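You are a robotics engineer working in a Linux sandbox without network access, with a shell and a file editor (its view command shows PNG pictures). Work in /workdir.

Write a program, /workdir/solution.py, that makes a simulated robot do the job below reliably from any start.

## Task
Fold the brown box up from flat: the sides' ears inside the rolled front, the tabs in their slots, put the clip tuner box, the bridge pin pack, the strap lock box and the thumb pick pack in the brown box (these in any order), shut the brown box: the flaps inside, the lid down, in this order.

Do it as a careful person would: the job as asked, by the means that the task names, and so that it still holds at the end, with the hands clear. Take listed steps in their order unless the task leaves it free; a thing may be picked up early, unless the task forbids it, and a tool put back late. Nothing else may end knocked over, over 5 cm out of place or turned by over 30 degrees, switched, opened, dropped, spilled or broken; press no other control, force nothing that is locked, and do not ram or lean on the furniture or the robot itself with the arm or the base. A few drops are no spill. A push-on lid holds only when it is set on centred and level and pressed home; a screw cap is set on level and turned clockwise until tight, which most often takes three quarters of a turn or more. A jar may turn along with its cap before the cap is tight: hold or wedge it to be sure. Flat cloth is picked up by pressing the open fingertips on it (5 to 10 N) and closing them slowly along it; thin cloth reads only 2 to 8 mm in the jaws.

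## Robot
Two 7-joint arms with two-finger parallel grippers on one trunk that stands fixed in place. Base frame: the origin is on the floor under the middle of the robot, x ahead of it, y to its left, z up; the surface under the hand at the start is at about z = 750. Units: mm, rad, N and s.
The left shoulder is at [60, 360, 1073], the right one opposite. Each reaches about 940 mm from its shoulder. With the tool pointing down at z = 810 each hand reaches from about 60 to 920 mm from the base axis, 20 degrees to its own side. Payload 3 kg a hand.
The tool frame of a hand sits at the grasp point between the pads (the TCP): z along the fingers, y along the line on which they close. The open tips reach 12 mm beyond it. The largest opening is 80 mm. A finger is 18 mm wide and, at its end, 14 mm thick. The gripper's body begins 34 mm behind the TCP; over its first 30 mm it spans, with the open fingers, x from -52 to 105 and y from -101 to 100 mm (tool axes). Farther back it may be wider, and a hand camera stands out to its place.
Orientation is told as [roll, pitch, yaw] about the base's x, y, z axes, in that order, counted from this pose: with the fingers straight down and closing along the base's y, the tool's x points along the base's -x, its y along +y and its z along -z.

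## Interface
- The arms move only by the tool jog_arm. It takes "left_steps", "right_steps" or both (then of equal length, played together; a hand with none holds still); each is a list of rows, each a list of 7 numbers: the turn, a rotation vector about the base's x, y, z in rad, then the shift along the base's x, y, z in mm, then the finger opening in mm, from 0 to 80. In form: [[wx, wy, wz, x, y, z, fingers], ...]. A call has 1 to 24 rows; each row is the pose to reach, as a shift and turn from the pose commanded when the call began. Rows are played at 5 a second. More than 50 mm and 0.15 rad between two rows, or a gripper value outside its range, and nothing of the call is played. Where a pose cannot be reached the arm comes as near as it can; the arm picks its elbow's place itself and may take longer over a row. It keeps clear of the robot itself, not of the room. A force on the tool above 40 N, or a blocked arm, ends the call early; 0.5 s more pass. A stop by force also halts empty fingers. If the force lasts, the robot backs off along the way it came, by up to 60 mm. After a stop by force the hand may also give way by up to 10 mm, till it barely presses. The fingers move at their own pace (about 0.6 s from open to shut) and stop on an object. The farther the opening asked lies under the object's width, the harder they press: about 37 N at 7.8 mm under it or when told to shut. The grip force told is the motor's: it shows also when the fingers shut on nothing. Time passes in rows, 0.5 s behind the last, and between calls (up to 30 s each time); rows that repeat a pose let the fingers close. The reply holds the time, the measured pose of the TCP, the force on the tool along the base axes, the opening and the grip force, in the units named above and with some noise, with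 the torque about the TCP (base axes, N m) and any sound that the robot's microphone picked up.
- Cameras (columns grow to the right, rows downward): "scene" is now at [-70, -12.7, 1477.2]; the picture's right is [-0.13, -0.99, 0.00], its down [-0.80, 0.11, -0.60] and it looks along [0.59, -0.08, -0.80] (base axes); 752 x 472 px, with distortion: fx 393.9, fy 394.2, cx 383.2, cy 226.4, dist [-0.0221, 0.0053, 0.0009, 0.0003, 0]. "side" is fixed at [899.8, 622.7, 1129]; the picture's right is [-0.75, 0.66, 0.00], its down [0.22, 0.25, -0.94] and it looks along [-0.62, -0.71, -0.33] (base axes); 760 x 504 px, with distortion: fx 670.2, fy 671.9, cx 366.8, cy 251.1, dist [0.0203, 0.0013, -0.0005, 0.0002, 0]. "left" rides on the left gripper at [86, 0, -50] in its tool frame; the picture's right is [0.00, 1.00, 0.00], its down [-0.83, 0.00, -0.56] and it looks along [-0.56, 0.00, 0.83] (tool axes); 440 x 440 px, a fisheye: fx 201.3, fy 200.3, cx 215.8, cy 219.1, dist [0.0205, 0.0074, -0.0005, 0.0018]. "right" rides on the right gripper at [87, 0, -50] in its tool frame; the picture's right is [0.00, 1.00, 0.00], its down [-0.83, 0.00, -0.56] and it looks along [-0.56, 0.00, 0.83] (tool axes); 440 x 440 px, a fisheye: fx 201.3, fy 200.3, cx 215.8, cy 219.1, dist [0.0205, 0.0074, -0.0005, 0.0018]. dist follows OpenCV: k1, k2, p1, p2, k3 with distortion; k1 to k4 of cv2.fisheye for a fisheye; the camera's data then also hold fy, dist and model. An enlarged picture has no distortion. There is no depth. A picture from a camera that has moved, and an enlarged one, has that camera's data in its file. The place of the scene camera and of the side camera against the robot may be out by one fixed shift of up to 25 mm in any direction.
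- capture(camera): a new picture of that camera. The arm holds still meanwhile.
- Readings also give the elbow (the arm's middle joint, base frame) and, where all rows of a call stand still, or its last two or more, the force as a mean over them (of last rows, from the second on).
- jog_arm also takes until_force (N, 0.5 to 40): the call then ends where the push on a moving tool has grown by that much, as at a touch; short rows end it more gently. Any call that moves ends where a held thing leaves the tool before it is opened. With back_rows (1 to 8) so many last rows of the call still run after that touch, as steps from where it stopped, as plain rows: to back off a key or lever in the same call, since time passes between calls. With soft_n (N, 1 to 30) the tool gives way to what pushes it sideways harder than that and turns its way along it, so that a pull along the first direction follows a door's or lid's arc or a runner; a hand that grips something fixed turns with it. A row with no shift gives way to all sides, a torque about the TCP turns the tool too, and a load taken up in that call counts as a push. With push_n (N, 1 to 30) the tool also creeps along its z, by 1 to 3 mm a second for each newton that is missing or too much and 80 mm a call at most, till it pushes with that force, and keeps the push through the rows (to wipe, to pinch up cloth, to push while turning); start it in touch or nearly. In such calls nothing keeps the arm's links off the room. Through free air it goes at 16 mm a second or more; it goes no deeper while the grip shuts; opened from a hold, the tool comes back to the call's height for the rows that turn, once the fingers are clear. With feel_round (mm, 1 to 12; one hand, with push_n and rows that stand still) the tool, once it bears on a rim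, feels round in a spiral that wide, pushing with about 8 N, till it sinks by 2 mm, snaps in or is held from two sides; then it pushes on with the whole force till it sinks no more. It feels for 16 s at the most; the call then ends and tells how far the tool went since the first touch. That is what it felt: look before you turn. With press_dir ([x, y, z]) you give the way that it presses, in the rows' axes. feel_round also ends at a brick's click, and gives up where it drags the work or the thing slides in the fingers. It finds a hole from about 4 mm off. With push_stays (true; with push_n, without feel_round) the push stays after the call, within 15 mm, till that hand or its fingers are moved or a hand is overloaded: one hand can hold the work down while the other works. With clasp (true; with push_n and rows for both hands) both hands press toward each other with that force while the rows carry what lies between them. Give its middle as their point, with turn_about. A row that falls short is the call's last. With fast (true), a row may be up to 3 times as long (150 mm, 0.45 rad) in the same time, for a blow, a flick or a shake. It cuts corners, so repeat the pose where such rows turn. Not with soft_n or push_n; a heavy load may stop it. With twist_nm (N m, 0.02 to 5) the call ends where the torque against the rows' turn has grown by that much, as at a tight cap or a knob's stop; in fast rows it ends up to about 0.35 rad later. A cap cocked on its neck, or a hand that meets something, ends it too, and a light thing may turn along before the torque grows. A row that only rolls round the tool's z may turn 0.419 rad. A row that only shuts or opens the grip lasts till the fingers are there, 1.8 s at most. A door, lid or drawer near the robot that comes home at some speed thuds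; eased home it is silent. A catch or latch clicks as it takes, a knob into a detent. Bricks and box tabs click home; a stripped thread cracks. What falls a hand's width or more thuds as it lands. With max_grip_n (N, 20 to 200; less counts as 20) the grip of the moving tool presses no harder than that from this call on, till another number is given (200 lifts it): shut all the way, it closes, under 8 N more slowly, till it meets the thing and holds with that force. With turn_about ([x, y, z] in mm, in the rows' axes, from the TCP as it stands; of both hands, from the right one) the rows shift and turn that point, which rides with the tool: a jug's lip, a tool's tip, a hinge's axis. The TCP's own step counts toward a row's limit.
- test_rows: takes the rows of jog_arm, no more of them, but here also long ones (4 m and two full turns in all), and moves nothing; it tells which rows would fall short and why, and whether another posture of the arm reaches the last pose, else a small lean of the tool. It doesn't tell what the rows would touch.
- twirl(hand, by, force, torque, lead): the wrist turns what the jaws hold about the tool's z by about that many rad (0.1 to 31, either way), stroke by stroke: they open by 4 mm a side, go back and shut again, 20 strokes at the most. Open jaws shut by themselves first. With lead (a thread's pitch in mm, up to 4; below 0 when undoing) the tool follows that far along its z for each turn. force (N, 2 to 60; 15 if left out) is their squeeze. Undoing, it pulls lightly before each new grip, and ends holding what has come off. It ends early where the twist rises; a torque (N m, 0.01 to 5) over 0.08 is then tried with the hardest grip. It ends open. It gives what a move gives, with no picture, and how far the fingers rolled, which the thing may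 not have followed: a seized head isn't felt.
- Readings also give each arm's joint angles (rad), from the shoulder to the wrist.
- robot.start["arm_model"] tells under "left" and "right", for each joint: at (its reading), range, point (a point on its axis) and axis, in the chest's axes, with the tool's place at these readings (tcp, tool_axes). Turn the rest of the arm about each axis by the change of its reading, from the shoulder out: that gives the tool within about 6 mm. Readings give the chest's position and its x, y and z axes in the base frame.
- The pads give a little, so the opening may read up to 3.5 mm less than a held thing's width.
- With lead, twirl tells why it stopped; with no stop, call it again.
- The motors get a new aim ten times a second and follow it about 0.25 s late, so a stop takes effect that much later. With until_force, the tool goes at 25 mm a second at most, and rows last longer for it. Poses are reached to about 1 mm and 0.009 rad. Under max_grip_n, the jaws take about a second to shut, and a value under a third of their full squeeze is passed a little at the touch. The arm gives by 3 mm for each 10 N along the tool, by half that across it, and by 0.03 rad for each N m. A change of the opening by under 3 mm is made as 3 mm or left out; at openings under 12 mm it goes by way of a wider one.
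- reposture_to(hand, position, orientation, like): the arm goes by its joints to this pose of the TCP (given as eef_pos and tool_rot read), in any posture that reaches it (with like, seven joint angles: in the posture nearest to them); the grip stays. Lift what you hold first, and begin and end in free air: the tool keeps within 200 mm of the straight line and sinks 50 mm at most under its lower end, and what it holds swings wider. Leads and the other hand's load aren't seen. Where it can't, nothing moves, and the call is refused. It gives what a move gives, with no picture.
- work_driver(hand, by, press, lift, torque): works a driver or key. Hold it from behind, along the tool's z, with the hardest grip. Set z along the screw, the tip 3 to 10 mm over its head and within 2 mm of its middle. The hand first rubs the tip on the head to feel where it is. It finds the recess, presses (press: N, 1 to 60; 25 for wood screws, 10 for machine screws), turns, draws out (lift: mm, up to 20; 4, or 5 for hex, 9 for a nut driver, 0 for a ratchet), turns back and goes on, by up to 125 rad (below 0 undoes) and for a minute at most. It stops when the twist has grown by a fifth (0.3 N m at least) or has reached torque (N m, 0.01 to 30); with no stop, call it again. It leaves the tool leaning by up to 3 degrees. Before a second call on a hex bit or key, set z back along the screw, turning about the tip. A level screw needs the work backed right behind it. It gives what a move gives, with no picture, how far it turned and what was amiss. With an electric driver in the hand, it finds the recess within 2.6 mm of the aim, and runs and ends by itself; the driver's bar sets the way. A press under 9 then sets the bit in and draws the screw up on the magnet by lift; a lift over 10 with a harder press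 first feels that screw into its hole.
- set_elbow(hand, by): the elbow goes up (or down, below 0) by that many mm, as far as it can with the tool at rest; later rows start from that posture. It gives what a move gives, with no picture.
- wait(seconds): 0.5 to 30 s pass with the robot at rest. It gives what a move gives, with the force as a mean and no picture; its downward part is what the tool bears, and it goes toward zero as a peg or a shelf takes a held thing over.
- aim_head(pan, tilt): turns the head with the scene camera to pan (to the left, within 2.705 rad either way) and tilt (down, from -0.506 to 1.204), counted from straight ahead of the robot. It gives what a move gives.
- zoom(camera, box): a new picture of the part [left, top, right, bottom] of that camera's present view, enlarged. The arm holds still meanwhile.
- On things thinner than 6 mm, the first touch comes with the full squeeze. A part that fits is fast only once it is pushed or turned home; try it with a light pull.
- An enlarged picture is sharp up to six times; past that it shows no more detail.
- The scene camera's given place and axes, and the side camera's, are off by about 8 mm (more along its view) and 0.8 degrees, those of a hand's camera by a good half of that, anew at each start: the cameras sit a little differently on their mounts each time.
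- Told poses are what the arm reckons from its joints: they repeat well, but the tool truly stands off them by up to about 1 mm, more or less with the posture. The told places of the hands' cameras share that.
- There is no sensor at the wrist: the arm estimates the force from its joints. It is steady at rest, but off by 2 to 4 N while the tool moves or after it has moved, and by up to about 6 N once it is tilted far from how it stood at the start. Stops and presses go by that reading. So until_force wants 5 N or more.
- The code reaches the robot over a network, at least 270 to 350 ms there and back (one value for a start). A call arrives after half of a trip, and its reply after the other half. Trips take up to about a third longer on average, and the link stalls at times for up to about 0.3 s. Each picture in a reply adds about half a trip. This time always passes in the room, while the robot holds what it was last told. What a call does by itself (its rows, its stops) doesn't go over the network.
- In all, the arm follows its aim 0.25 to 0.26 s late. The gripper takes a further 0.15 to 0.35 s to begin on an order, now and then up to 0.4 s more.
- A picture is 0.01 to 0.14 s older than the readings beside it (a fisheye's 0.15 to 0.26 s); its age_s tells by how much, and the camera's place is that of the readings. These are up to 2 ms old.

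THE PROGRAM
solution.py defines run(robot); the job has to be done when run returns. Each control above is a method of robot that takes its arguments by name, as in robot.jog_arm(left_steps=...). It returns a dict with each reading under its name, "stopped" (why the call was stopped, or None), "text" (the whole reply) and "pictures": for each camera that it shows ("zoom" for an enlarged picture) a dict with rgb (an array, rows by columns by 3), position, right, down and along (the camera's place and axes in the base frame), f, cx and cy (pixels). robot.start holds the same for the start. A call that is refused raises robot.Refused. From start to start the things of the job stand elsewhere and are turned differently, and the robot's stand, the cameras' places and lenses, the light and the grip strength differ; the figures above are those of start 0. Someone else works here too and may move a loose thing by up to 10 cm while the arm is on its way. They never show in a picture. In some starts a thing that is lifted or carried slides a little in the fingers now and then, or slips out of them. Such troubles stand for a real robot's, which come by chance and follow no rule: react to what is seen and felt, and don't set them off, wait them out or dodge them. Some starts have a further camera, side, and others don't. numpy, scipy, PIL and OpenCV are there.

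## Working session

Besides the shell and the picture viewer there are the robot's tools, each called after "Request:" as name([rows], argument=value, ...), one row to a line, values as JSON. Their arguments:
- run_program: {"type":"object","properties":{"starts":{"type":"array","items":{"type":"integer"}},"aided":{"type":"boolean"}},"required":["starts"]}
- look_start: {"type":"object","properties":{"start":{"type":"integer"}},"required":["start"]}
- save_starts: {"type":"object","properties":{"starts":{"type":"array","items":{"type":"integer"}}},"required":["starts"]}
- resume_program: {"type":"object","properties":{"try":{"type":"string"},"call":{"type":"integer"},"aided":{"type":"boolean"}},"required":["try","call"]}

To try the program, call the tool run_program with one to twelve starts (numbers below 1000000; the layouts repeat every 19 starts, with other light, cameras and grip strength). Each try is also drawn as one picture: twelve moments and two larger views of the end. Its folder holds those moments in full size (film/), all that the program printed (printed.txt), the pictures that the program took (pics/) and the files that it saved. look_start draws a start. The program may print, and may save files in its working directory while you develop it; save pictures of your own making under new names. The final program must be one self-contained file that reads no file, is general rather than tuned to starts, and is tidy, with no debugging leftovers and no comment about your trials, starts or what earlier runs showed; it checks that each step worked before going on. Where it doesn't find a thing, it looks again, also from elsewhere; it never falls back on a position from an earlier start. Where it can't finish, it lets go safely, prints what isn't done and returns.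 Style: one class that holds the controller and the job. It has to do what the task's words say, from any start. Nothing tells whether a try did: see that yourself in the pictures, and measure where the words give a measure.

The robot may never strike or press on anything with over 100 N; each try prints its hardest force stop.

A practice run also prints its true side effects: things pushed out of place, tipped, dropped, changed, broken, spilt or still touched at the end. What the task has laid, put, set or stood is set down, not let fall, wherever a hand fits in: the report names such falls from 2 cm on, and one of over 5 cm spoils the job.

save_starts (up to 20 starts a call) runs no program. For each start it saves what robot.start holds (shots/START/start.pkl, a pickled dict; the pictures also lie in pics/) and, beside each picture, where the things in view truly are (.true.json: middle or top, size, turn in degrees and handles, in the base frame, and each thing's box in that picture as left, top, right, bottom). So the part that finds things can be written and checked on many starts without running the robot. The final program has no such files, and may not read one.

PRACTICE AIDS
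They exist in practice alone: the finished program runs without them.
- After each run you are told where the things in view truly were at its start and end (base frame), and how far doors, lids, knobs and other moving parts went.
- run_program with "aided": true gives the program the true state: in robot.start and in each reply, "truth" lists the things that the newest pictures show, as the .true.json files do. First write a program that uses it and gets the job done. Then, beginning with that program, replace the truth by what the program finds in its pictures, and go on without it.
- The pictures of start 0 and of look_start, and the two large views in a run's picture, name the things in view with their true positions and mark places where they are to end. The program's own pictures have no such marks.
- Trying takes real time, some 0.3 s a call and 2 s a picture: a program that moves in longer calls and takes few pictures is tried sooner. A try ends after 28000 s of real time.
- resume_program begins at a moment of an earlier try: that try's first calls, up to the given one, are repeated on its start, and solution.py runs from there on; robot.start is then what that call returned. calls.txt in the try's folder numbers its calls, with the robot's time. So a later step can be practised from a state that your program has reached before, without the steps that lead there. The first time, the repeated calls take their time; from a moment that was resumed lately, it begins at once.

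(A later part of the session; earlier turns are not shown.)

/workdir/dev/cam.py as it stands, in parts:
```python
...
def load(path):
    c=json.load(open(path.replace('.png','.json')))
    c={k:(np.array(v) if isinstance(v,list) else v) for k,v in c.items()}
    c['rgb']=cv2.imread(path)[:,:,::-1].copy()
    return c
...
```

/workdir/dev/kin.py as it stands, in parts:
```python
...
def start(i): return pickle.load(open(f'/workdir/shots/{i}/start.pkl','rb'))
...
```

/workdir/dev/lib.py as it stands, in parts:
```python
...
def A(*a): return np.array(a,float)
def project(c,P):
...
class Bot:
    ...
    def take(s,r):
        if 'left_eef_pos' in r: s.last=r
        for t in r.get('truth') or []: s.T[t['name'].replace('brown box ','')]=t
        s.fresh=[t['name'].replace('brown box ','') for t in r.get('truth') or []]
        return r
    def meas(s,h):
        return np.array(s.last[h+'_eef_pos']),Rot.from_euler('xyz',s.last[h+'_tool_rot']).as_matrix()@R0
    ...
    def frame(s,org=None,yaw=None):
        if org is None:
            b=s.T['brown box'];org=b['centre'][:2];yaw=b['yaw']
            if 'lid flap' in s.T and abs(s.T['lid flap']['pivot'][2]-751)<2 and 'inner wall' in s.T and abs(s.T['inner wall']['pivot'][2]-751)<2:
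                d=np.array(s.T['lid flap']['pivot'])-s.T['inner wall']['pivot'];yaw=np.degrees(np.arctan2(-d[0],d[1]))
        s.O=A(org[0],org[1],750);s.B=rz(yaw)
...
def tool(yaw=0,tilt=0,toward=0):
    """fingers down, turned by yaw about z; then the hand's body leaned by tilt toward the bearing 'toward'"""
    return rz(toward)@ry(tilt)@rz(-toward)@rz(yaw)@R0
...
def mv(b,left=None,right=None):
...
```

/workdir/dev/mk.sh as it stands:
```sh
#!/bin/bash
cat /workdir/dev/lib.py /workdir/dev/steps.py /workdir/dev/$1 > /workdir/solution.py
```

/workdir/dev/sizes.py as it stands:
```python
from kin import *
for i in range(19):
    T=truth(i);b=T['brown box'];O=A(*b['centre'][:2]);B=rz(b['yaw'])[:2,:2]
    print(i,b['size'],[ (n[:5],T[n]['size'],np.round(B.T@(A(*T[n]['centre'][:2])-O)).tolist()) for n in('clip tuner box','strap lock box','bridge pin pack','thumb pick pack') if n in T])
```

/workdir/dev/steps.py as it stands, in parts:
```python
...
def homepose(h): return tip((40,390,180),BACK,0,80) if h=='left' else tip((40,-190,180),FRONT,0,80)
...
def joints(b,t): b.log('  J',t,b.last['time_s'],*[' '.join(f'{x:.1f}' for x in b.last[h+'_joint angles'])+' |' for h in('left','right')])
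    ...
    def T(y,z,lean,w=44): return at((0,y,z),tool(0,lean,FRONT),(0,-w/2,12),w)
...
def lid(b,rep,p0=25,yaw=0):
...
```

View /tmp/v.png

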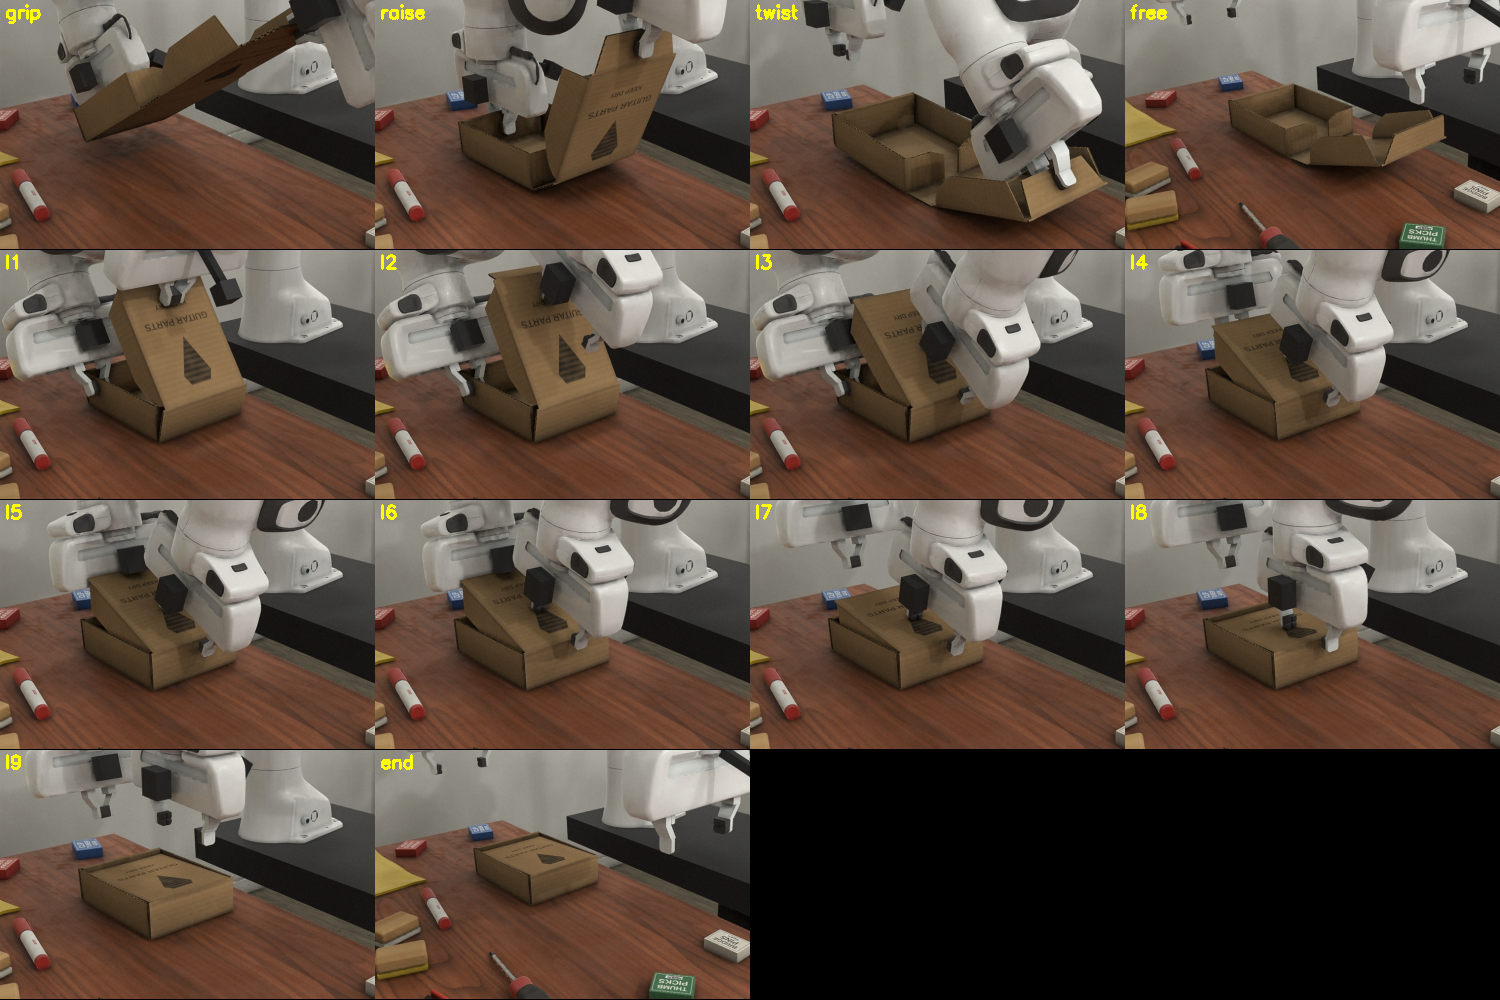

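```bash
cd /workdir/dev; cp steps.py steps_v2.py
python3 - <<'E'
import cv2,numpy as np,pickle
ims=[]
for i in range(19):
    s=pickle.load(open(f'/workdir/shots/{i}/start.pkl','rb'));im=s['pictures']['scene']['rgb'][:,:,::-1].copy()
    im=cv2.resize(im,(470,295),interpolation=cv2.INTER_AREA);cv2.putText(im,str(i),(5,22),0,.8,(0,255,255),2);ims.append(im)
ims.append(ims[0]*0)
cv2.imwrite('/tmp/v.png',np.vstack([np.hstack(ims[i:i+4]) for i in range(0,20,4)]))
E
cat edge.py; cat kin.py; python3 sizes.py
```

```text
import cv2,numpy as np,pickle
from kin import *
def rect(c,O,B,xr,yr,res,z=0):
    ys,xs=np.meshgrid(np.arange(yr[1],yr[0],-res),np.arange(xr[1],xr[0],-res))
    P=np.stack([xs,ys,0*xs+z],-1)@B.T+O;uv=project(c,P).astype(np.float32)
    return cv2.remap(c['rgb'],uv[...,0],uv[...,1],1)
def samp(im,c,P):
    uv=project(c,P).astype(np.float32);return cv2.remap(im,uv[...,0],uv[...,1],1)
def bench(c,O,B):
    rgb=c['rgb'].astype(np.float32)+4;red=rgb[...,0]-rgb[...,1]
    best=[]
    for a in np.arange(-35,35.1,.5):
        s,d=np.meshgrid(np.arange(-330,450,6.),np.arange(-300,-60,1.));P=np.stack([d,s,0*d],-1)@(B@rz(a)).T+O
        v=samp(red,c,P);g=np.clip(v[6:]-v[:-6],-12,12).mean(1)*(np.median(v[6:],axis=1)>.6*np.median(v[-40:].max(0)))
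        k=g.argmax();best.append((g[k],a,-300+3+k))
    return max(best)
if __name__=='__main__':
    out={};ims=[]
    for i in range(19):
        S=start(i);c=S['pictures']['scene'];T=truth(i);t=T['brown box'];B=rz(t['yaw']);O=A(*t['centre'][:2],750)
        g,a,d=bench(c,O,B);E=B@rz(a);n=E[:,0];out[i]=(t['yaw']+a,O@n+d)
        it=[np.round((E.T@(A(*T[k]['centre'])-O))[:2]-(d,0)).astype(int).tolist() for k in('clip tuner box','strap lock box','bridge pin pack','thumb pick pack') if k in T]
        print(i,f'g{g:.0f} rel {a:.0f} d {d} edge yaw {t["yaw"]+a:.0f} dist {O@n+d:.0f}',it)
        im=rect(c,O+n*d,E,(-140,360),(-400,500),3)[:,:,::-1].copy();cv2.line(im,(0,120),(20,120),(0,255,255));cv2.line(im,(280,120),(300,120),(0,255,255));cv2.putText(im,str(i),(5,20),0,.7,(0,255,255),2);ims.append(im)
    pickle.dump(out,open('edges.pkl','wb'));ims.append(im*0)
    cv2.imwrite('/tmp/l.png',np.vstack([np.hstack(ims[k:k+5]) for k in range(0,20,5)]))
import pickle,json,numpy as np
from lib import *
def start(i): return pickle.load(open(f'/workdir/shots/{i}/start.pkl','rb'))
def truth(i):
    import glob
    T={}
    for f in glob.glob(f'/workdir/shots/{i}/pics/*.true.json'):
        for t in json.load(open(f))['things']: T[t['name']]=t
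    return T
class Arm:
    def __init__(s,S,h):
        m=S['arm_model'][h];s.m=m;s.at,s.rng,s.pt,s.ax=(np.array(m[k],float) for k in('at','range','point','axis'));s.ax/=np.linalg.norm(s.ax,axis=1)[:,None]
        s.tcp=np.array(m['tcp']);s.R=np.array(m['tool_axes']).T;s.C=np.array(S['chest position']);s.CA=np.array(S['chest axes']).T
    def fk(s,q):
        R=s.CA;t=s.C;P=[];Z=[]
        for k in range(7):
            P.append(R@s.pt[k]+t);Z.append(R@s.ax[k]);Q=rv(s.ax[k]*(q[k]-s.at[k]));t=t+R@(s.pt[k]-Q@s.pt[k]);R=R@Q
        p=R@s.tcp+t;J=np.array([[*np.cross(z,p-o)/300,*z] for o,z in zip(P,Z)]).T
        return p,R@s.R,J,np.array(P)
    def ik(s,q,p,R,n=60):
        for i in range(n):
            a,Q,J,_=s.fk(q);e=np.r_[(p-a)/300,lg(R@Q.T)];k=np.linalg.norm(e)
            if k<1e-4: break
            q=q+J.T@np.linalg.solve(J@J.T+1e-3*np.eye(6),e*min(1,.2/k))
        return q,k
0 [138.0, 183.0, 3.0] [('clip ', [62.0, 45.0, 18.0], [-72.0, -281.0]), ('strap', [56.0, 42.0, 18.0], [83.0, -285.0]), ('bridg', [55.0, 36.0, 16.0], [-66.0, 402.0]), ('thumb', [50.0, 40.0, 17.0], [63.0, 425.0])]
1 [138.0, 183.0, 3.0] [('clip ', [62.0, 45.0, 18.0], [37.0, -268.0]), ('strap', [56.0, 42.0, 18.0], [165.0, -263.0]), ('bridg', [55.0, 36.0, 16.0], [-34.0, 432.0]), ('thumb', [50.0, 40.0, 17.0], [121.0, 418.0])]
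2 [138.0, 183.0, 3.0] [('clip ', [62.0, 45.0, 18.0], [-19.0, -281.0]), ('strap', [56.0, 42.0, 18.0], [144.0, -160.0]), ('bridg', [55.0, 36.0, 16.0], [-84.0, 408.0]), ('thumb', [50.0, 40.0, 17.0], [-202.0, 297.0])]
3 [138.0, 183.0, 3.0] [('clip ', [62.0, 45.0, 18.0], [-84.0, -228.0]), ('strap', [56.0, 42.0, 18.0], [49.0, -290.0]), ('bridg', [55.0, 36.0, 16.0], [-42.0, 452.0]), ('thumb', [50.0, 40.0, 17.0], [58.0, 433.0])]
4 [138.0, 183.0, 3.0] [('clip ', [62.0, 45.0, 18.0], [-17.0, -274.0]), ('strap', [56.0, 42.0, 18.0], [105.0, -263.0]), ('bridg', [55.0, 36.0, 16.0], [-147.0, 392.0]), ('thumb', [50.0, 40.0, 17.0], [-45.0, 426.0])]
5 [138.0, 183.0, 3.0] [('clip ', [62.0, 45.0, 18.0], [76.0, -292.0]), ('strap', [56.0, 42.0, 18.0], [157.0, -242.0]), ('bridg', [55.0, 36.0, 16.0], [-172.0, 426.0]), ('thumb', [50.0, 40.0, 17.0], [-3.0, 449.0])]
6 [138.0, 183.0, 3.0] [('clip ', [62.0, 45.0, 18.0], [-177.0, -185.0]), ('strap', [56.0, 42.0, 18.0], [-57.0, -317.0]), ('bridg', [55.0, 36.0, 16.0], [193.0, 390.0]), ('thumb', [50.0, 40.0, 17.0], [281.0, 309.0])]
7 [138.0, 183.0, 3.0] [('clip ', [62.0, 45.0, 18.0], [-106.0, -233.0]), ('strap', [56.0, 42.0, 18.0], [71.0, -317.0]), ('bridg', [55.0, 36.0, 16.0], [47.0, 420.0]), ('thumb', [50.0, 40.0, 17.0], [195.0, 304.0])]
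8 [138.0, 183.0, 3.0] [('clip ', [62.0, 45.0, 18.0], [-45.0, -274.0]), ('strap', [56.0, 42.0, 18.0], [33.0, -270.0]), ('bridg', [55.0, 36.0, 16.0], [4.0, 484.0]), ('thumb', [50.0, 40.0, 17.0], [176.0, 397.0])]
9 [138.0, 183.0, 3.0] [('clip ', [62.0, 45.0, 18.0], [22.0, -328.0]), ('strap', [56.0, 42.0, 18.0], [165.0, -308.0]), ('bridg', [55.0, 36.0, 16.0], [-106.0, 402.0]), ('thumb', [50.0, 40.0, 17.0], [13.0, 417.0])]
10 [138.0, 183.0, 3.0] [('clip ', [62.0, 45.0, 18.0], [-171.0, -198.0]), ('strap', [56.0, 42.0, 18.0], [-39.0, -251.0]), ('bridg', [55.0, 36.0, 16.0], [144.0, 445.0]), ('thumb', [50.0, 40.0, 17.0], [160.0, 333.0])]
11 [138.0, 183.0, 3.0] [('clip ', [62.0, 45.0, 18.0], [-18.0, -271.0]), ('strap', [56.0, 42.0, 18.0], [104.0, -203.0]), ('bridg', [55.0, 36.0, 16.0], [-181.0, 426.0]), ('thumb', [50.0, 40.0, 17.0], [-73.0, 408.0])]
12 [138.0, 183.0, 3.0] [('clip ', [62.0, 45.0, 18.0], [-150.0, -227.0]), ('strap', [56.0, 42.0, 18.0], [-78.0, -255.0]), ('bridg', [55.0, 36.0, 16.0], [152.0, 425.0]), ('thumb', [50.0, 40.0, 17.0], [229.0, 385.0])]
13 [138.0, 183.0, 3.0] [('clip ', [62.0, 45.0, 18.0], [16.0, -282.0]), ('strap', [56.0, 42.0, 18.0], [151.0, -304.0]), ('bridg', [55.0, 36.0, 16.0], [-214.0, 353.0]), ('thumb', [50.0, 40.0, 17.0], [-169.0, 208.0])]
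14 [138.0, 183.0, 3.0] [('clip ', [62.0, 45.0, 18.0], [-121.0, -229.0]), ('strap', [56.0, 42.0, 18.0], [-2.0, -274.0]), ('bridg', [55.0, 36.0, 16.0], [151.0, 371.0]), ('thumb', [50.0, 40.0, 17.0], [213.0, 310.0])]
15 [138.0, 183.0, 3.0] [('clip ', [62.0, 45.0, 18.0], [-141.0, -189.0]), ('strap', [56.0, 42.0, 18.0], [-4.0, -303.0]), ('bridg', [55.0, 36.0, 16.0], [7.0, 445.0]), ('thumb', [50.0, 40.0, 17.0], [133.0, 368.0])]
16 [138.0, 183.0, 3.0] [('clip ', [62.0, 45.0, 18.0], [-121.0, -269.0]), ('strap', [56.0, 42.0, 18.0], [71.0, -310.0]), ('bridg', [55.0, 36.0, 16.0], [56.0, 394.0]), ('thumb', [50.0, 40.0, 17.0], [144.0, 310.0])]
17 [138.0, 183.0, 3.0] [('clip ', [62.0, 45.0, 18.0], [84.0, -256.0]), ('strap', [56.0, 42.0, 18.0], [205.0, -255.0]), ('bridg', [55.0, 36.0, 16.0], [-200.0, 381.0]), ('thumb', [50.0, 40.0, 17.0], [-95.0, 364.0])]
18 [138.0, 183.0, 3.0] [('clip ', [62.0, 45.0, 18.0], [-19.0, -260.0]), ('strap', [56.0, 42.0, 18.0], [148.0, -242.0]), ('bridg', [55.0, 36.0, 16.0], [-85.0, 474.0]), ('thumb', [50.0, 40.0, 17.0], [71.0, 465.0])]
```

View /tmp/v.png

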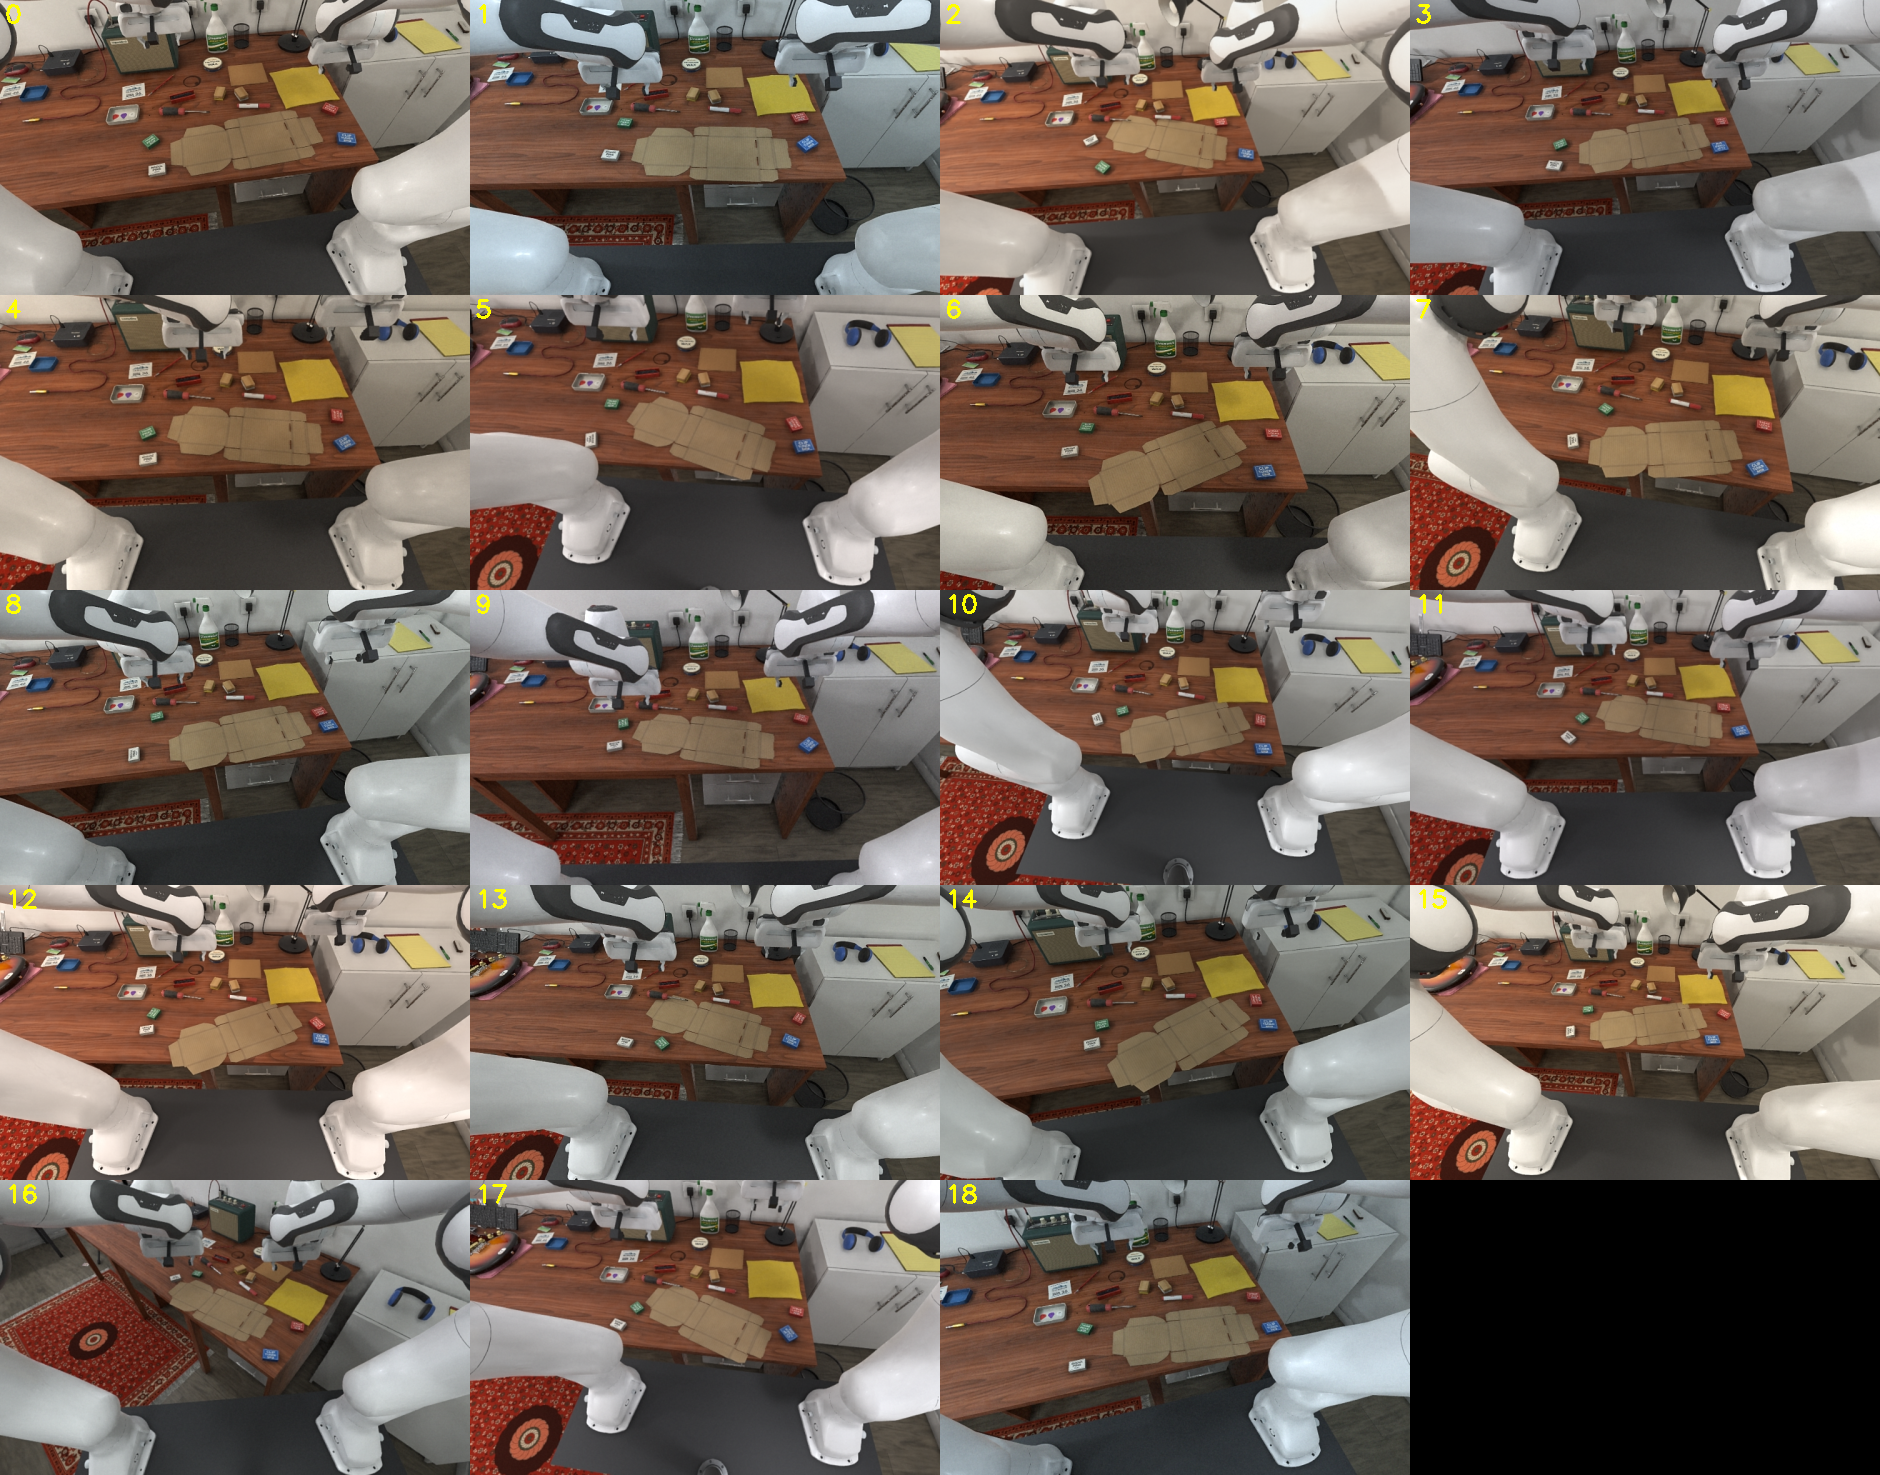

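```bash
cd /workdir/dev; cat > e13.py <<'E'
def main(b):
    b.strict=False
    D=[];t=b.T['brown box'];T0=dict(b.T)
    def shot(c,box=None):
        r=b.take(b.r.zoom(camera=c,box=box) if box else b.r.capture(camera=c));p=r['pictures']['zoom' if box else c]
        D.append((c,box,p,b.meas(c) if c!='scene' else None));return p
    b.frame(t['centre'][:2],t['yaw']);c=b.cams['scene'];u,v=project(c,b.O+b.B@A(0,70,0))
    shot('scene',[int(max(0,u-220)),int(max(0,v-120)),int(u+220),int(v+120)])
    yaw=t['yaw'];b.frame((b.O+b.B@A(0,70,0))[:2]-A(0,70),0 if abs(yaw)<30 else yaw)
    for L,R in(((A(20,280,290),tool(0),80),(A(20,-140,290),tool(0),80)),(homepose('left'),homepose('right'))):
        mv(b,left=[L],right=[R]);joints(b,'')
        for h in('left','right'): shot(h);shot(h,[60,20,380,340])
    shot('scene')
    pickle.dump((D,T0,b.T),open('data.pkl','wb'))
E
./mk.sh e13.py
```

```text
(no output)
```

Request:
run_program(starts=[1,5,6,16], aided=true)

```text
start 1: the program ran to its end; ended at 11 s after 12 calls; force stops 0; side effects: none; picture: runs/060_start1/film.png
truly, at the start (base frame, mm): brown box middle [479.0, -80.0, 751.0], turned -3.0 degrees; clip tuner box middle [502.0, -350.0, 759.0], turned -58.0 degrees; brown box inside top [479.0, -78.0, 753.0], turned -3.0 degrees; bridge pin pack middle [468.0, 353.0, 758.0], turned -96.0 degrees; strap lock box middle [630.0, -351.0, 759.0], turned -79.0 degrees; thumb pick pack middle [622.0, 331.0, 758.0], turned -98.0 degrees; brown box lid flap middle [496.0, 255.0, 751.0], turned to 0.0 degrees (shut 90.0, open 0.0); brown box lid middle [490.0, 148.0, 751.0], turned to 0.0 degrees (shut 90.0, open 0.0); brown box left lid wing middle [407.0, 156.0, 751.0], turned to 0.0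 degrees (shut 90.0, open 0.0); brown box right lid wing middle [575.0, 147.0, 751.0], turned to 0.0 degrees (shut 90.0, open 0.0); brown box inner wall middle [470.0, -253.0, 751.0], turned to 0.0 degrees (shut 90.0, open 0.0); brown box wall top middle [472.0, -225.0, 751.0], turned to -0.0 degrees (shut 90.0, open 0.0); brown box front wall middle [473.0, -197.0, 751.0], turned to -0.0 degrees (shut 90.0, open 0.0); brown box back wall middle [485.0, 37.0, 751.0], turned to -0.0 degrees (shut 90.0, open 0.0); cross screwdriver middle [695.0, 220.0, 765.0], turned -97.0 degrees; brown box left front ear middle [379.0, -193.0, 751.0], turned to -0.0 degrees (shut 90.0, open 0.0)
truly, at the end (base frame, mm): brown box middle [479.0, -80.0, 751.0], turned -3.0 degrees; clip tuner box middle [502.0, -350.0, 759.0], turned -58.0 degrees; brown box inside top [479.0, -78.0, 753.0], turned -3.0 degrees; bridge pin pack middle [468.0, 353.0, 758.0], turned -96.0 degrees; strap lock box middle [630.0, -351.0, 759.0], turned -79.0 degrees; thumb pick pack middle [622.0, 331.0, 758.0], turned -98.0 degrees; brown box inner wall middle [470.0, -253.0, 751.0], turned to 0.0 degrees (shut 90.0, open 0.0); brown box lid flap middle [496.0, 255.0, 751.0], turned to 0.0 degrees (shut 90.0, open 0.0); brown box wall top middle [472.0, -225.0, 751.0], turned to -0.0 degrees (shut 90.0, open 0.0); brown box right front ear middle [567.0, -202.0, 751.0], turned to -0.0 degrees (shut 90.0, open 0.0); brown box front wall middle [473.0, -197.0, 751.0], turned to -0.0 degrees (shut 90.0, open 0.0); brown box left front ear middle [379.0, -193.0, 751.0], turned to -0.0 degrees (shut 90.0, open 0.0); brown box lid middle [490.0, 148.0, 751.0], turned to 0.0 degrees (shut 90.0, open 0.0);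 brown box right lid wing middle [575.0, 147.0, 751.0], turned to 0.0 degrees (shut 90.0, open 0.0); cross screwdriver middle [695.0, 220.0, 765.0], turned -97.0 degrees; brown box right side middle [573.0, -85.0, 751.0], turned to -0.0 degrees (shut 90.0, open 0.0)
truly, parts that move: brown box lid flap turns from 90 (shut) to 0 (open) degrees: 0 at the start, 0 to 0 on the way, 0 at the end; brown box lid turns from 90 (shut) to 0 (open) degrees: 0 at the start, 0 to 0 on the way, 0 at the end; brown box left lid wing turns from 90 (shut) to 0 (open) degrees: 0 at the start, 0 to 0 on the way, 0 at the end; brown box right lid wing turns from 90 (shut) to 0 (open) degrees: 0 at the start, 0 to 0 on the way, 0 at the end; brown box inner wall turns from 90 (shut) to 0 (open) degrees: 0 at the start, 0 to 0 on the way, 0 at the end; brown box wall top turns from 90 (shut) to 0 (open) degrees: -0 at the start, -0 to -0 on the way, -0 at the end; brown box front wall turns from 90 (shut) to 0 (open) degrees: -0 at the start, -0 to -0 on the way, -0 at the end; brown box back wall turns from 90 (shut) to 0 (open) degrees: -0 at the start, -0 to -0 on the way, -0 at the end

start 5: the program ran to its end; ended at 10 s after 12 calls; force stops 0; side effects: none; picture: runs/060_start5/film.png
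truly, at the start (base frame, mm): brown box middle [330.0, 4.0, 751.0], turned -17.0 degrees; clip tuner box middle [317.0, -297.0, 759.0], turned -78.0 degrees; brown box inside top [330.0, 6.0, 753.0], turned -17.0 degrees; bridge pin pack middle [290.0, 462.0, 758.0], turned -162.0 degrees; strap lock box middle [409.0, -273.0, 759.0], turned -159.0 degrees; thumb pick pack middle [458.0, 434.0, 758.0], turned -90.0 degrees; microfibre cloth middle [637.0, -202.0, 753.0], its own corners [[502.0, -90.0, 753.0], [523.0, -328.0, 754.0], [764.0, -309.0, 753.0], [743.0, -71.0, 753.0]], 100% lying open; brown box lid flap middle [425.0, 325.0, 751.0], turned to 0.0 degrees (shut 90.0, open 0.0); marker pen middle [535.0, 40.0, 759.0], turned -99.0 degrees; cross screwdriver middle [545.0, 320.0, 765.0], turned -97.0 degrees; brown box lid middle [395.0, 223.0, 751.0], turned to 0.0 degrees (shut 90.0, open 0.0); brown box right lid wing middle [476.0, 202.0, 751.0], turned to 0.0 degrees (shut 90.0, open 0.0); felt oiling block middle [612.0, 80.0, 763.0], turned 18.0 degrees; brown box right side middle [420.0, -23.0, 751.0], turned to -0.0 degrees (shut 90.0, open 0.0); brown box left lid wing middle [315.0, 250.0, 751.0], turned to 0.0 degrees (shut 90.0, open 0.0); brown box right front ear middle [386.0, -135.0, 751.0], turned to -0.0 degrees (shut 90.0, open 0.0)
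truly, at the end (base frame, mm): brown box middle [330.0, 4.0, 751.0], turned -17.0 degrees; clip tuner box middle [317.0, -297.0, 759.0], turned -78.0 degrees; brown box inside top [330.0, 6.0, 753.0], turned -17.0 degrees; bridge pin pack middle [290.0, 462.0, 758.0], turned -162.0 degrees; strap lock box middle [409.0, -273.0, 759.0], turned -159.0 degrees; thumb pick pack middle [458.0, 434.0, 758.0], turned -90.0 degrees; brown box right front ear middle [386.0, -135.0, 751.0], turned to -0.0 degrees (shut 90.0, open 0.0); brown box lid flap middle [425.0, 325.0, 751.0], turned to 0.0 degrees (shut 90.0, open 0.0); brown box inner wall middle [280.0, -162.0, 751.0], turned to 0.0 degrees (shut 90.0, open 0.0); brown box wall top middle [288.0, -135.0, 751.0], turned to -0.0 degrees (shut 90.0, open 0.0); brown box front wall middle [296.0, -108.0, 751.0], turned to -0.0 degrees (shut 90.0, open 0.0); cross screwdriver middle [545.0, 320.0, 765.0], turned -97.0 degrees; brown box left lid wing middle [315.0, 250.0, 751.0], turned to 0.0 degrees (shut 90.0, open 0.0); brown box lid middle [395.0, 223.0, 751.0], turned to 0.0 degrees (shut 90.0, open 0.0); brown box right side middle [420.0, -23.0, 751.0], turned to -0.0 degrees (shut 90.0, open 0.0); brown box right lid wing middle [476.0, 202.0, 751.0], turned to 0.0 degrees (shut 90.0, open 0.0)
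truly, parts that move: brown box lid flap turns from 90 (shut) to 0 (open) degrees: 0 at the start, 0 to 0 on the way, 0 at the end; brown box lid turns from 90 (shut) to 0 (open) degrees: 0 at the start, 0 to 0 on the way, 0 at the end; brown box right lid wing turns from 90 (shut) to 0 (open) degrees: 0 at the start, 0 to 0 on the way, 0 at the end; brown box right side turns from 90 (shut) to 0 (open) degrees: -0 at the start, -0 to -0 on the way, -0 at the end; brown box left lid wing turns from 90 (shut) to 0 (open) degrees: 0 at the start, 0 to 0 on the way, 0 at the end; brown box right front ear turns from 90 (shut) to 0 (open) degrees: -0 at the start, -0 to -0 on the way, -0 at the end; brown box front wall turns from 90 (shut) to 0 (open) degrees: -0 at the start, -0 to -0 on the way, -0 at the end; brown box wall top turns from 90 (shut) to 0 (open) degrees: -0 at the start, -0 to -0 on the way, -0 at the end

start 6: the program ran to its end; ended at 10 s after 12 calls; force stops 0; side effects: none; picture: runs/060_start6/film.png
truly, at the start (base frame, mm): brown box middle [448.0, -22.0, 751.0], turned 26.0 degrees; clip tuner box middle [370.0, -266.0, 759.0], turned -83.0 degrees; brown box inside top [447.0, -20.0, 753.0], turned 26.0 degrees; bridge pin pack middle [451.0, 413.0, 758.0], turned -79.0 degrees; strap lock box middle [536.0, -332.0, 759.0], turned -94.0 degrees; thumb pick pack middle [565.0, 379.0, 758.0], turned 85.0 degrees; brown box inner wall middle [523.0, -178.0, 751.0], turned to 0.0 degrees (shut 90.0, open 0.0); cross screwdriver middle [645.0, 270.0, 765.0], turned -97.0 degrees; brown box wall top middle [511.0, -152.0, 751.0], turned to -0.0 degrees (shut 90.0, open 0.0); brown box right lid wing middle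 [423.0, 224.0, 751.0], turned to 0.0 degrees (shut 90.0, open 0.0); brown box front wall middle [499.0, -127.0, 751.0], turned to -0.0 degrees (shut 90.0, open 0.0); brown box left front ear middle [414.0, -168.0, 751.0], turned to -0.0 degrees (shut 90.0, open 0.0); brown box right back ear middle [482.0, 124.0, 751.0], turned to 0.0 degrees (shut 90.0, open 0.0); brown box right front ear middle [584.0, -87.0, 751.0], turned to -0.0 degrees (shut 90.0, open 0.0); largest hex key middle [726.0, 281.0, 765.0], turned to -0.0 degrees (shut 0.0, open 180.0); second hex key middle [732.0, 286.0, 765.0], turned to -0.0 degrees (shut 0.0, open 180.0)
truly, at the end (base frame, mm): brown box middle [448.0, -22.0, 751.0], turned 26.0 degrees; clip tuner box middle [370.0, -266.0, 759.0], turned -83.0 degrees; brown box inside top [447.0, -20.0, 753.0], turned 26.0 degrees; bridge pin pack middle [451.0, 413.0, 758.0], turned -79.0 degrees; strap lock box middle [536.0, -332.0, 759.0], turned -94.0 degrees; thumb pick pack middle [565.0, 379.0, 758.0], turned 85.0 degrees; brown box left front ear middle [414.0, -168.0, 751.0], turned to -0.0 degrees (shut 90.0, open 0.0); brown box inner wall middle [523.0, -178.0, 751.0], turned to 0.0 degrees (shut 90.0, open 0.0); brown box wall top middle [511.0, -152.0, 751.0], turned to -0.0 degrees (shut 90.0, open 0.0); brown box front wall middle [499.0, -127.0, 751.0], turned to -0.0 degrees (shut 90.0, open 0.0); brown box right lid wing middle [423.0, 224.0, 751.0], turned to 0.0 degrees (shut 90.0, open 0.0); brown box lid flap middle [303.0, 280.0, 751.0], turned to 0.0 degrees (shut 90.0, open 0.0); brown box left side middle [363.0, -62.0, 751.0], turned to -0.0 degrees (shut 90.0, open 0.0); brown box right front ear middle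 [584.0, -87.0, 751.0], turned to -0.0 degrees (shut 90.0, open 0.0); cross screwdriver middle [645.0, 270.0, 765.0], turned -97.0 degrees; brown box lid middle [349.0, 184.0, 751.0], turned to -0.0 degrees (shut 90.0, open 0.0)
truly, parts that move: brown box inner wall turns from 90 (shut) to 0 (open) degrees: 0 at the start, 0 to 0 on the way, 0 at the end; brown box wall top turns from 90 (shut) to 0 (open) degrees: -0 at the start, -0 to -0 on the way, -0 at the end; brown box right lid wing turns from 90 (shut) to 0 (open) degrees: 0 at the start, 0 to 0 on the way, 0 at the end; brown box front wall turns from 90 (shut) to 0 (open) degrees: -0 at the start, -0 to -0 on the way, -0 at the end; brown box left front ear turns from 90 (shut) to 0 (open) degrees: -0 at the start, -0 to -0 on the way, -0 at the end; brown box right back ear turns from 90 (shut) to 0 (open) degrees: 0 at the start, 0 to 0 on the way, 0 at the end; brown box right front ear turns from 90 (shut) to 0 (open) degrees: -0 at the start, -0 to -0 on the way, -0 at the end; largest hex key turns from 0 (shut) to 180 (open) degrees: -0 at the start, -0 to -0 on the way, -0 at the end

start 16: the program ran to its end; ended at 10 s after 12 calls; force stops 0; side effects: none; picture: runs/060_start16/film.png
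truly, at the start (base frame, mm): brown box middle [571.0, -3.0, 751.0], turned -35.0 degrees; clip tuner box middle [318.0, -154.0, 759.0], turned -103.0 degrees; brown box inside top [572.0, -2.0, 753.0], turned -35.0 degrees; bridge pin pack middle [843.0, 287.0, 758.0], turned 110.0 degrees; strap lock box middle [451.0, -298.0, 759.0], turned -110.0 degrees; thumb pick pack middle [867.0, 168.0, 758.0], turned -116.0 degrees; brown box right front ear middle [580.0, -153.0, 751.0], turned to -0.0 degrees (shut 90.0, open 0.0); brown box inner wall middle [471.0, -145.0, 751.0], turned to 0.0 degrees (shut 90.0, open 0.0); brown box wall top middle [487.0, -122.0, 751.0], turned to -0.0 degrees (shut 90.0, open 0.0); brown box front wall middle [504.0, -99.0, 751.0], turned to -0.0 degrees (shut 90.0, open 0.0); brown box left back ear middle [561.0, 146.0, 751.0], turned to 0.0 degrees (shut 90.0, open 0.0); microfibre cloth middle [626.0, -345.0, 753.0], its own corners [[610.0, -171.0, 753.0], [456.0, -354.0, 754.0], [640.0, -511.0, 753.0], [793.0, -328.0, 753.0]], 100% lying open; brown box left lid wing middle [636.0, 234.0, 751.0], turned to 0.0 degrees (shut 90.0, open 0.0); brown box back wall middle [638.0, 92.0, 751.0], turned to -0.0 degrees (shut 90.0, open 0.0); brown box left side middle [494.0, 51.0, 751.0], turned to -0.0 degrees (shut 90.0, open 0.0); brown box lid middle [703.0, 183.0, 751.0], turned to 0.0 degrees (shut 90.0, open 0.0)
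truly, at the end (base frame, mm): brown box middle [571.0, -3.0, 751.0], turned -35.0 degrees; clip tuner box middle [318.0, -154.0, 759.0], turned -103.0 degrees; brown box inside top [572.0, -2.0, 753.0], turned -35.0 degrees; bridge pin pack middle [843.0, 287.0, 758.0], turned 110.0 degrees; strap lock box middle [451.0, -298.0, 759.0], turned -110.0 degrees; thumb pick pack middle [867.0, 168.0, 758.0], turned -116.0 degrees; brown box right front ear middle [580.0, -153.0, 751.0], turned to -0.0 degrees (shut 90.0, open 0.0); brown box inner wall middle [471.0, -145.0, 751.0], turned to 0.0 degrees (shut 90.0, open 0.0); brown box wall top middle [487.0, -122.0, 751.0], turned to -0.0 degrees (shut 90.0, open 0.0); brown box front wall middle [504.0, -99.0, 751.0], turned to -0.0 degrees (shut 90.0, open 0.0); brown box lid flap middle [764.0, 270.0, 751.0], turned to 0.0 degrees (shut 90.0, open 0.0); brown box right lid wing middle [773.0, 137.0, 751.0], turned to 0.0 degrees (shut 90.0, open 0.0); microfibre cloth middle [626.0, -345.0, 753.0], its own corners [[610.0, -171.0, 753.0], [456.0, -354.0, 754.0], [640.0, -511.0, 753.0], [793.0, -328.0, 753.0]], 100% lying open; brown box right side middle [648.0, -58.0, 751.0], turned to -0.0 degrees (shut 90.0, open 0.0); brown box left front ear middle [426.0, -45.0, 751.0], turned to -0.0 degrees (shut 90.0, open 0.0); brown box lid middle [703.0, 183.0, 751.0], turned to 0.0 degrees (shut 90.0, open 0.0)
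truly, parts that move: brown box right front ear turns from 90 (shut) to 0 (open) degrees: -0 at the start, -0 to -0 on the way, -0 at the end; brown box inner wall turns from 90 (shut) to 0 (open) degrees: 0 at the start, 0 to 0 on the way, 0 at the end; brown box wall top turns from 90 (shut) to 0 (open) degrees: -0 at the start, -0 to -0 on the way, -0 at the end; brown box front wall turns from 90 (shut) to 0 (open) degrees: -0 at the start, -0 to -0 on the way, -0 at the end; brown box left back ear turns from 90 (shut) to 0 (open) degrees: 0 at the start, 0 to 0 on the way, 0 at the end; brown box left lid wing turns from 90 (shut) to 0 (open) degrees: 0 at the start, 0 to 0 on the way, 0 at the end; brown box back wall turns from 90 (shut) to 0 (open) degrees: -0 at the start, -0 to -0 on the way, -0 at the end; brown box left side turns from 90 (shut) to 0 (open) degrees: -0 at the start, -0 to -0 on the way, -0 at the end
```

```bash
cd /workdir/runs; for d in 06*; do echo $d; stat -c '%w %y %n' $d/solution.py $d/log.txt $d/data.pkl $d/film.png; cat $d/log.txt; done
```

```text
060_start1
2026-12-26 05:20:57.545275083 +0000 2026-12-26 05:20:57.549061789 +0000 060_start1/solution.py
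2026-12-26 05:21:01.389275083 +0000 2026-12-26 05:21:16.797275083 +0000 060_start1/log.txt
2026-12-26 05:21:24.325275083 +0000 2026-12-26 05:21:24.341275083 +0000 060_start1/data.pkl
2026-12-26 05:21:32.677275083 +0000 1970-01-01 00:00:00.000000000 +0000 060_start1/film.png
  J  2.5 0.2 -0.2 0.2 2.4 0.0 1.0 0.3 | 0.2 -0.2 0.1 2.4 0.0 1.0 0.3 |
  J  7.9 0.2 -0.0 -0.1 2.5 -0.0 0.7 -1.5 | 0.2 -0.0 -0.0 2.5 -0.0 0.7 -1.4 |
060_start16
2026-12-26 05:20:51.189275083 +0000 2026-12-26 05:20:51.194142374 +0000 060_start16/solution.py
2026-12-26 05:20:56.745275083 +0000 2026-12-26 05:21:12.173275083 +0000 060_start16/log.txt
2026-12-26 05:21:21.333275083 +0000 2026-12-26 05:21:21.497275083 +0000 060_start16/data.pkl
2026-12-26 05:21:28.461275083 +0000 1970-01-01 00:00:00.000000000 +0000 060_start16/film.png
  J  2.8 0.2 0.7 0.1 1.1 -0.1 1.3 -0.4 | 0.2 -0.0 0.2 2.2 0.0 1.0 1.0 |
  !  ['left hand out of reach, approached as far as the arm can: row 5 (row 5: the arm is stretched; short by 18.0 mm and 0.175 rad)']
  J  7.0 0.1 1.3 0.2 0.4 -0.2 1.5 -1.9 | 0.2 0.1 0.2 2.4 -0.0 0.7 -0.6 |
060_start5
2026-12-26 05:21:02.053275083 +0000 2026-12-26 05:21:02.057682856 +0000 060_start5/solution.py
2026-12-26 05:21:05.993275083 +0000 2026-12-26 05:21:20.017275083 +0000 060_start5/log.txt
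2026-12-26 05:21:27.957275083 +0000 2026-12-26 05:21:27.969275083 +0000 060_start5/data.pkl
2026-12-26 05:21:36.005275083 +0000 1970-01-01 00:00:00.000000000 +0000 060_start5/film.png
  J  2.4 0.1 -0.7 0.1 2.8 0.1 1.1 0.2 | 0.4 -0.5 0.2 2.6 0.1 1.0 0.5 |
  J  6.6 0.3 -0.5 -0.4 2.9 -0.3 0.7 -1.5 | 0.6 -0.3 -0.2 2.8 -0.1 0.7 -1.0 |
060_start6
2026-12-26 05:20:51.053275083 +0000 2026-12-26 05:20:51.059565925 +0000 060_start6/solution.py
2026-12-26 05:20:56.729275083 +0000 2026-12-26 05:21:11.697275083 +0000 060_start6/log.txt
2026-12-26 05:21:21.169275083 +0000 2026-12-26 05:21:21.317275083 +0000 060_start6/data.pkl
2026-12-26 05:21:28.469275083 +0000 1970-01-01 00:00:00.000000000 +0000 060_start6/film.png
  J  3.0 0.1 -0.4 0.1 2.6 0.1 1.0 0.2 | 0.3 -0.3 0.2 2.5 0.1 1.0 0.4 |
  J  7.5 0.3 -0.2 -0.3 2.7 -0.1 0.7 -1.5 | 0.4 -0.2 -0.1 2.6 -0.0 0.7 -1.2 |
```

```bash
cd /workdir/dev; python3 - <<'E'
import pickle,cv2,numpy as np
rows=[]
for s in (1,5):
    D,T0,T=pickle.load(open(f'/workdir/runs/060_start{s}/data.pkl','rb'))
    for c,box,p,m in D:
        if s==1: print(c,box,p['rgb'].shape,{k:(np.round(v,2).tolist() if k not in('model',) and v is not None else v) for k,v in p.items() if k in('f','fy','cx','cy','model','age_s','along')})
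    ims=[cv2.resize(p['rgb'][:,:,::-1],(375,375),interpolation=cv2.INTER_AREA) for c,box,p,m in D[1:9]]
    rows+=[np.hstack(ims[:4]),np.hstack(ims[4:])]
cv2.imwrite('/tmp/v.png',np.vstack(rows))
E
```

```text
scene [165, 125, 605, 365] (472, 752, 3) {'along': [0.64, -0.0, -0.77], 'f': 694.6, 'cx': 373.0, 'cy': 204.1, 'age_s': 0.09}
left None (440, 440, 3) {'along': [0.56, -0.0, -0.83], 'f': 201.3, 'cx': 215.8, 'cy': 219.1, 'fy': 200.3, 'model': 'fisheye', 'age_s': 0.19}
left [60, 20, 380, 340] (440, 440, 3) {'along': [0.56, -0.0, -0.83], 'f': 102.6, 'cx': 219.8, 'cy': 219.8, 'age_s': 0.21}
right None (440, 440, 3) {'along': [0.56, -0.0, -0.83], 'f': 201.3, 'cx': 215.8, 'cy': 219.1, 'fy': 200.3, 'model': 'fisheye', 'age_s': 0.19}
right [60, 20, 380, 340] (440, 440, 3) {'along': [0.56, -0.0, -0.83], 'f': 102.6, 'cx': 219.8, 'cy': 219.8, 'age_s': 0.17}
left None (440, 440, 3) {'along': [0.0, -0.56, -0.83], 'f': 201.3, 'cx': 215.8, 'cy': 219.1, 'fy': 200.3, 'model': 'fisheye', 'age_s': 0.2}
left [60, 20, 380, 340] (440, 440, 3) {'along': [0.0, -0.56, -0.83], 'f': 102.6, 'cx': 219.8, 'cy': 219.8, 'age_s': 0.18}
right None (440, 440, 3) {'along': [0.0, 0.56, -0.83], 'f': 201.3, 'cx': 215.8, 'cy': 219.1, 'fy': 200.3, 'model': 'fisheye', 'age_s': 0.16}
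right [60, 20, 380, 340] (440, 440, 3) {'along': [0.0, 0.56, -0.83], 'f': 102.6, 'cx': 219.8, 'cy': 219.8, 'age_s': 0.16}
scene None (472, 752, 3) {'along': [0.64, -0.0, -0.77], 'f': 409.5, 'cx': 383.2, 'cy': 226.4, 'fy': 409.8, 'model': 'radial', 'age_s': 0.09}
```

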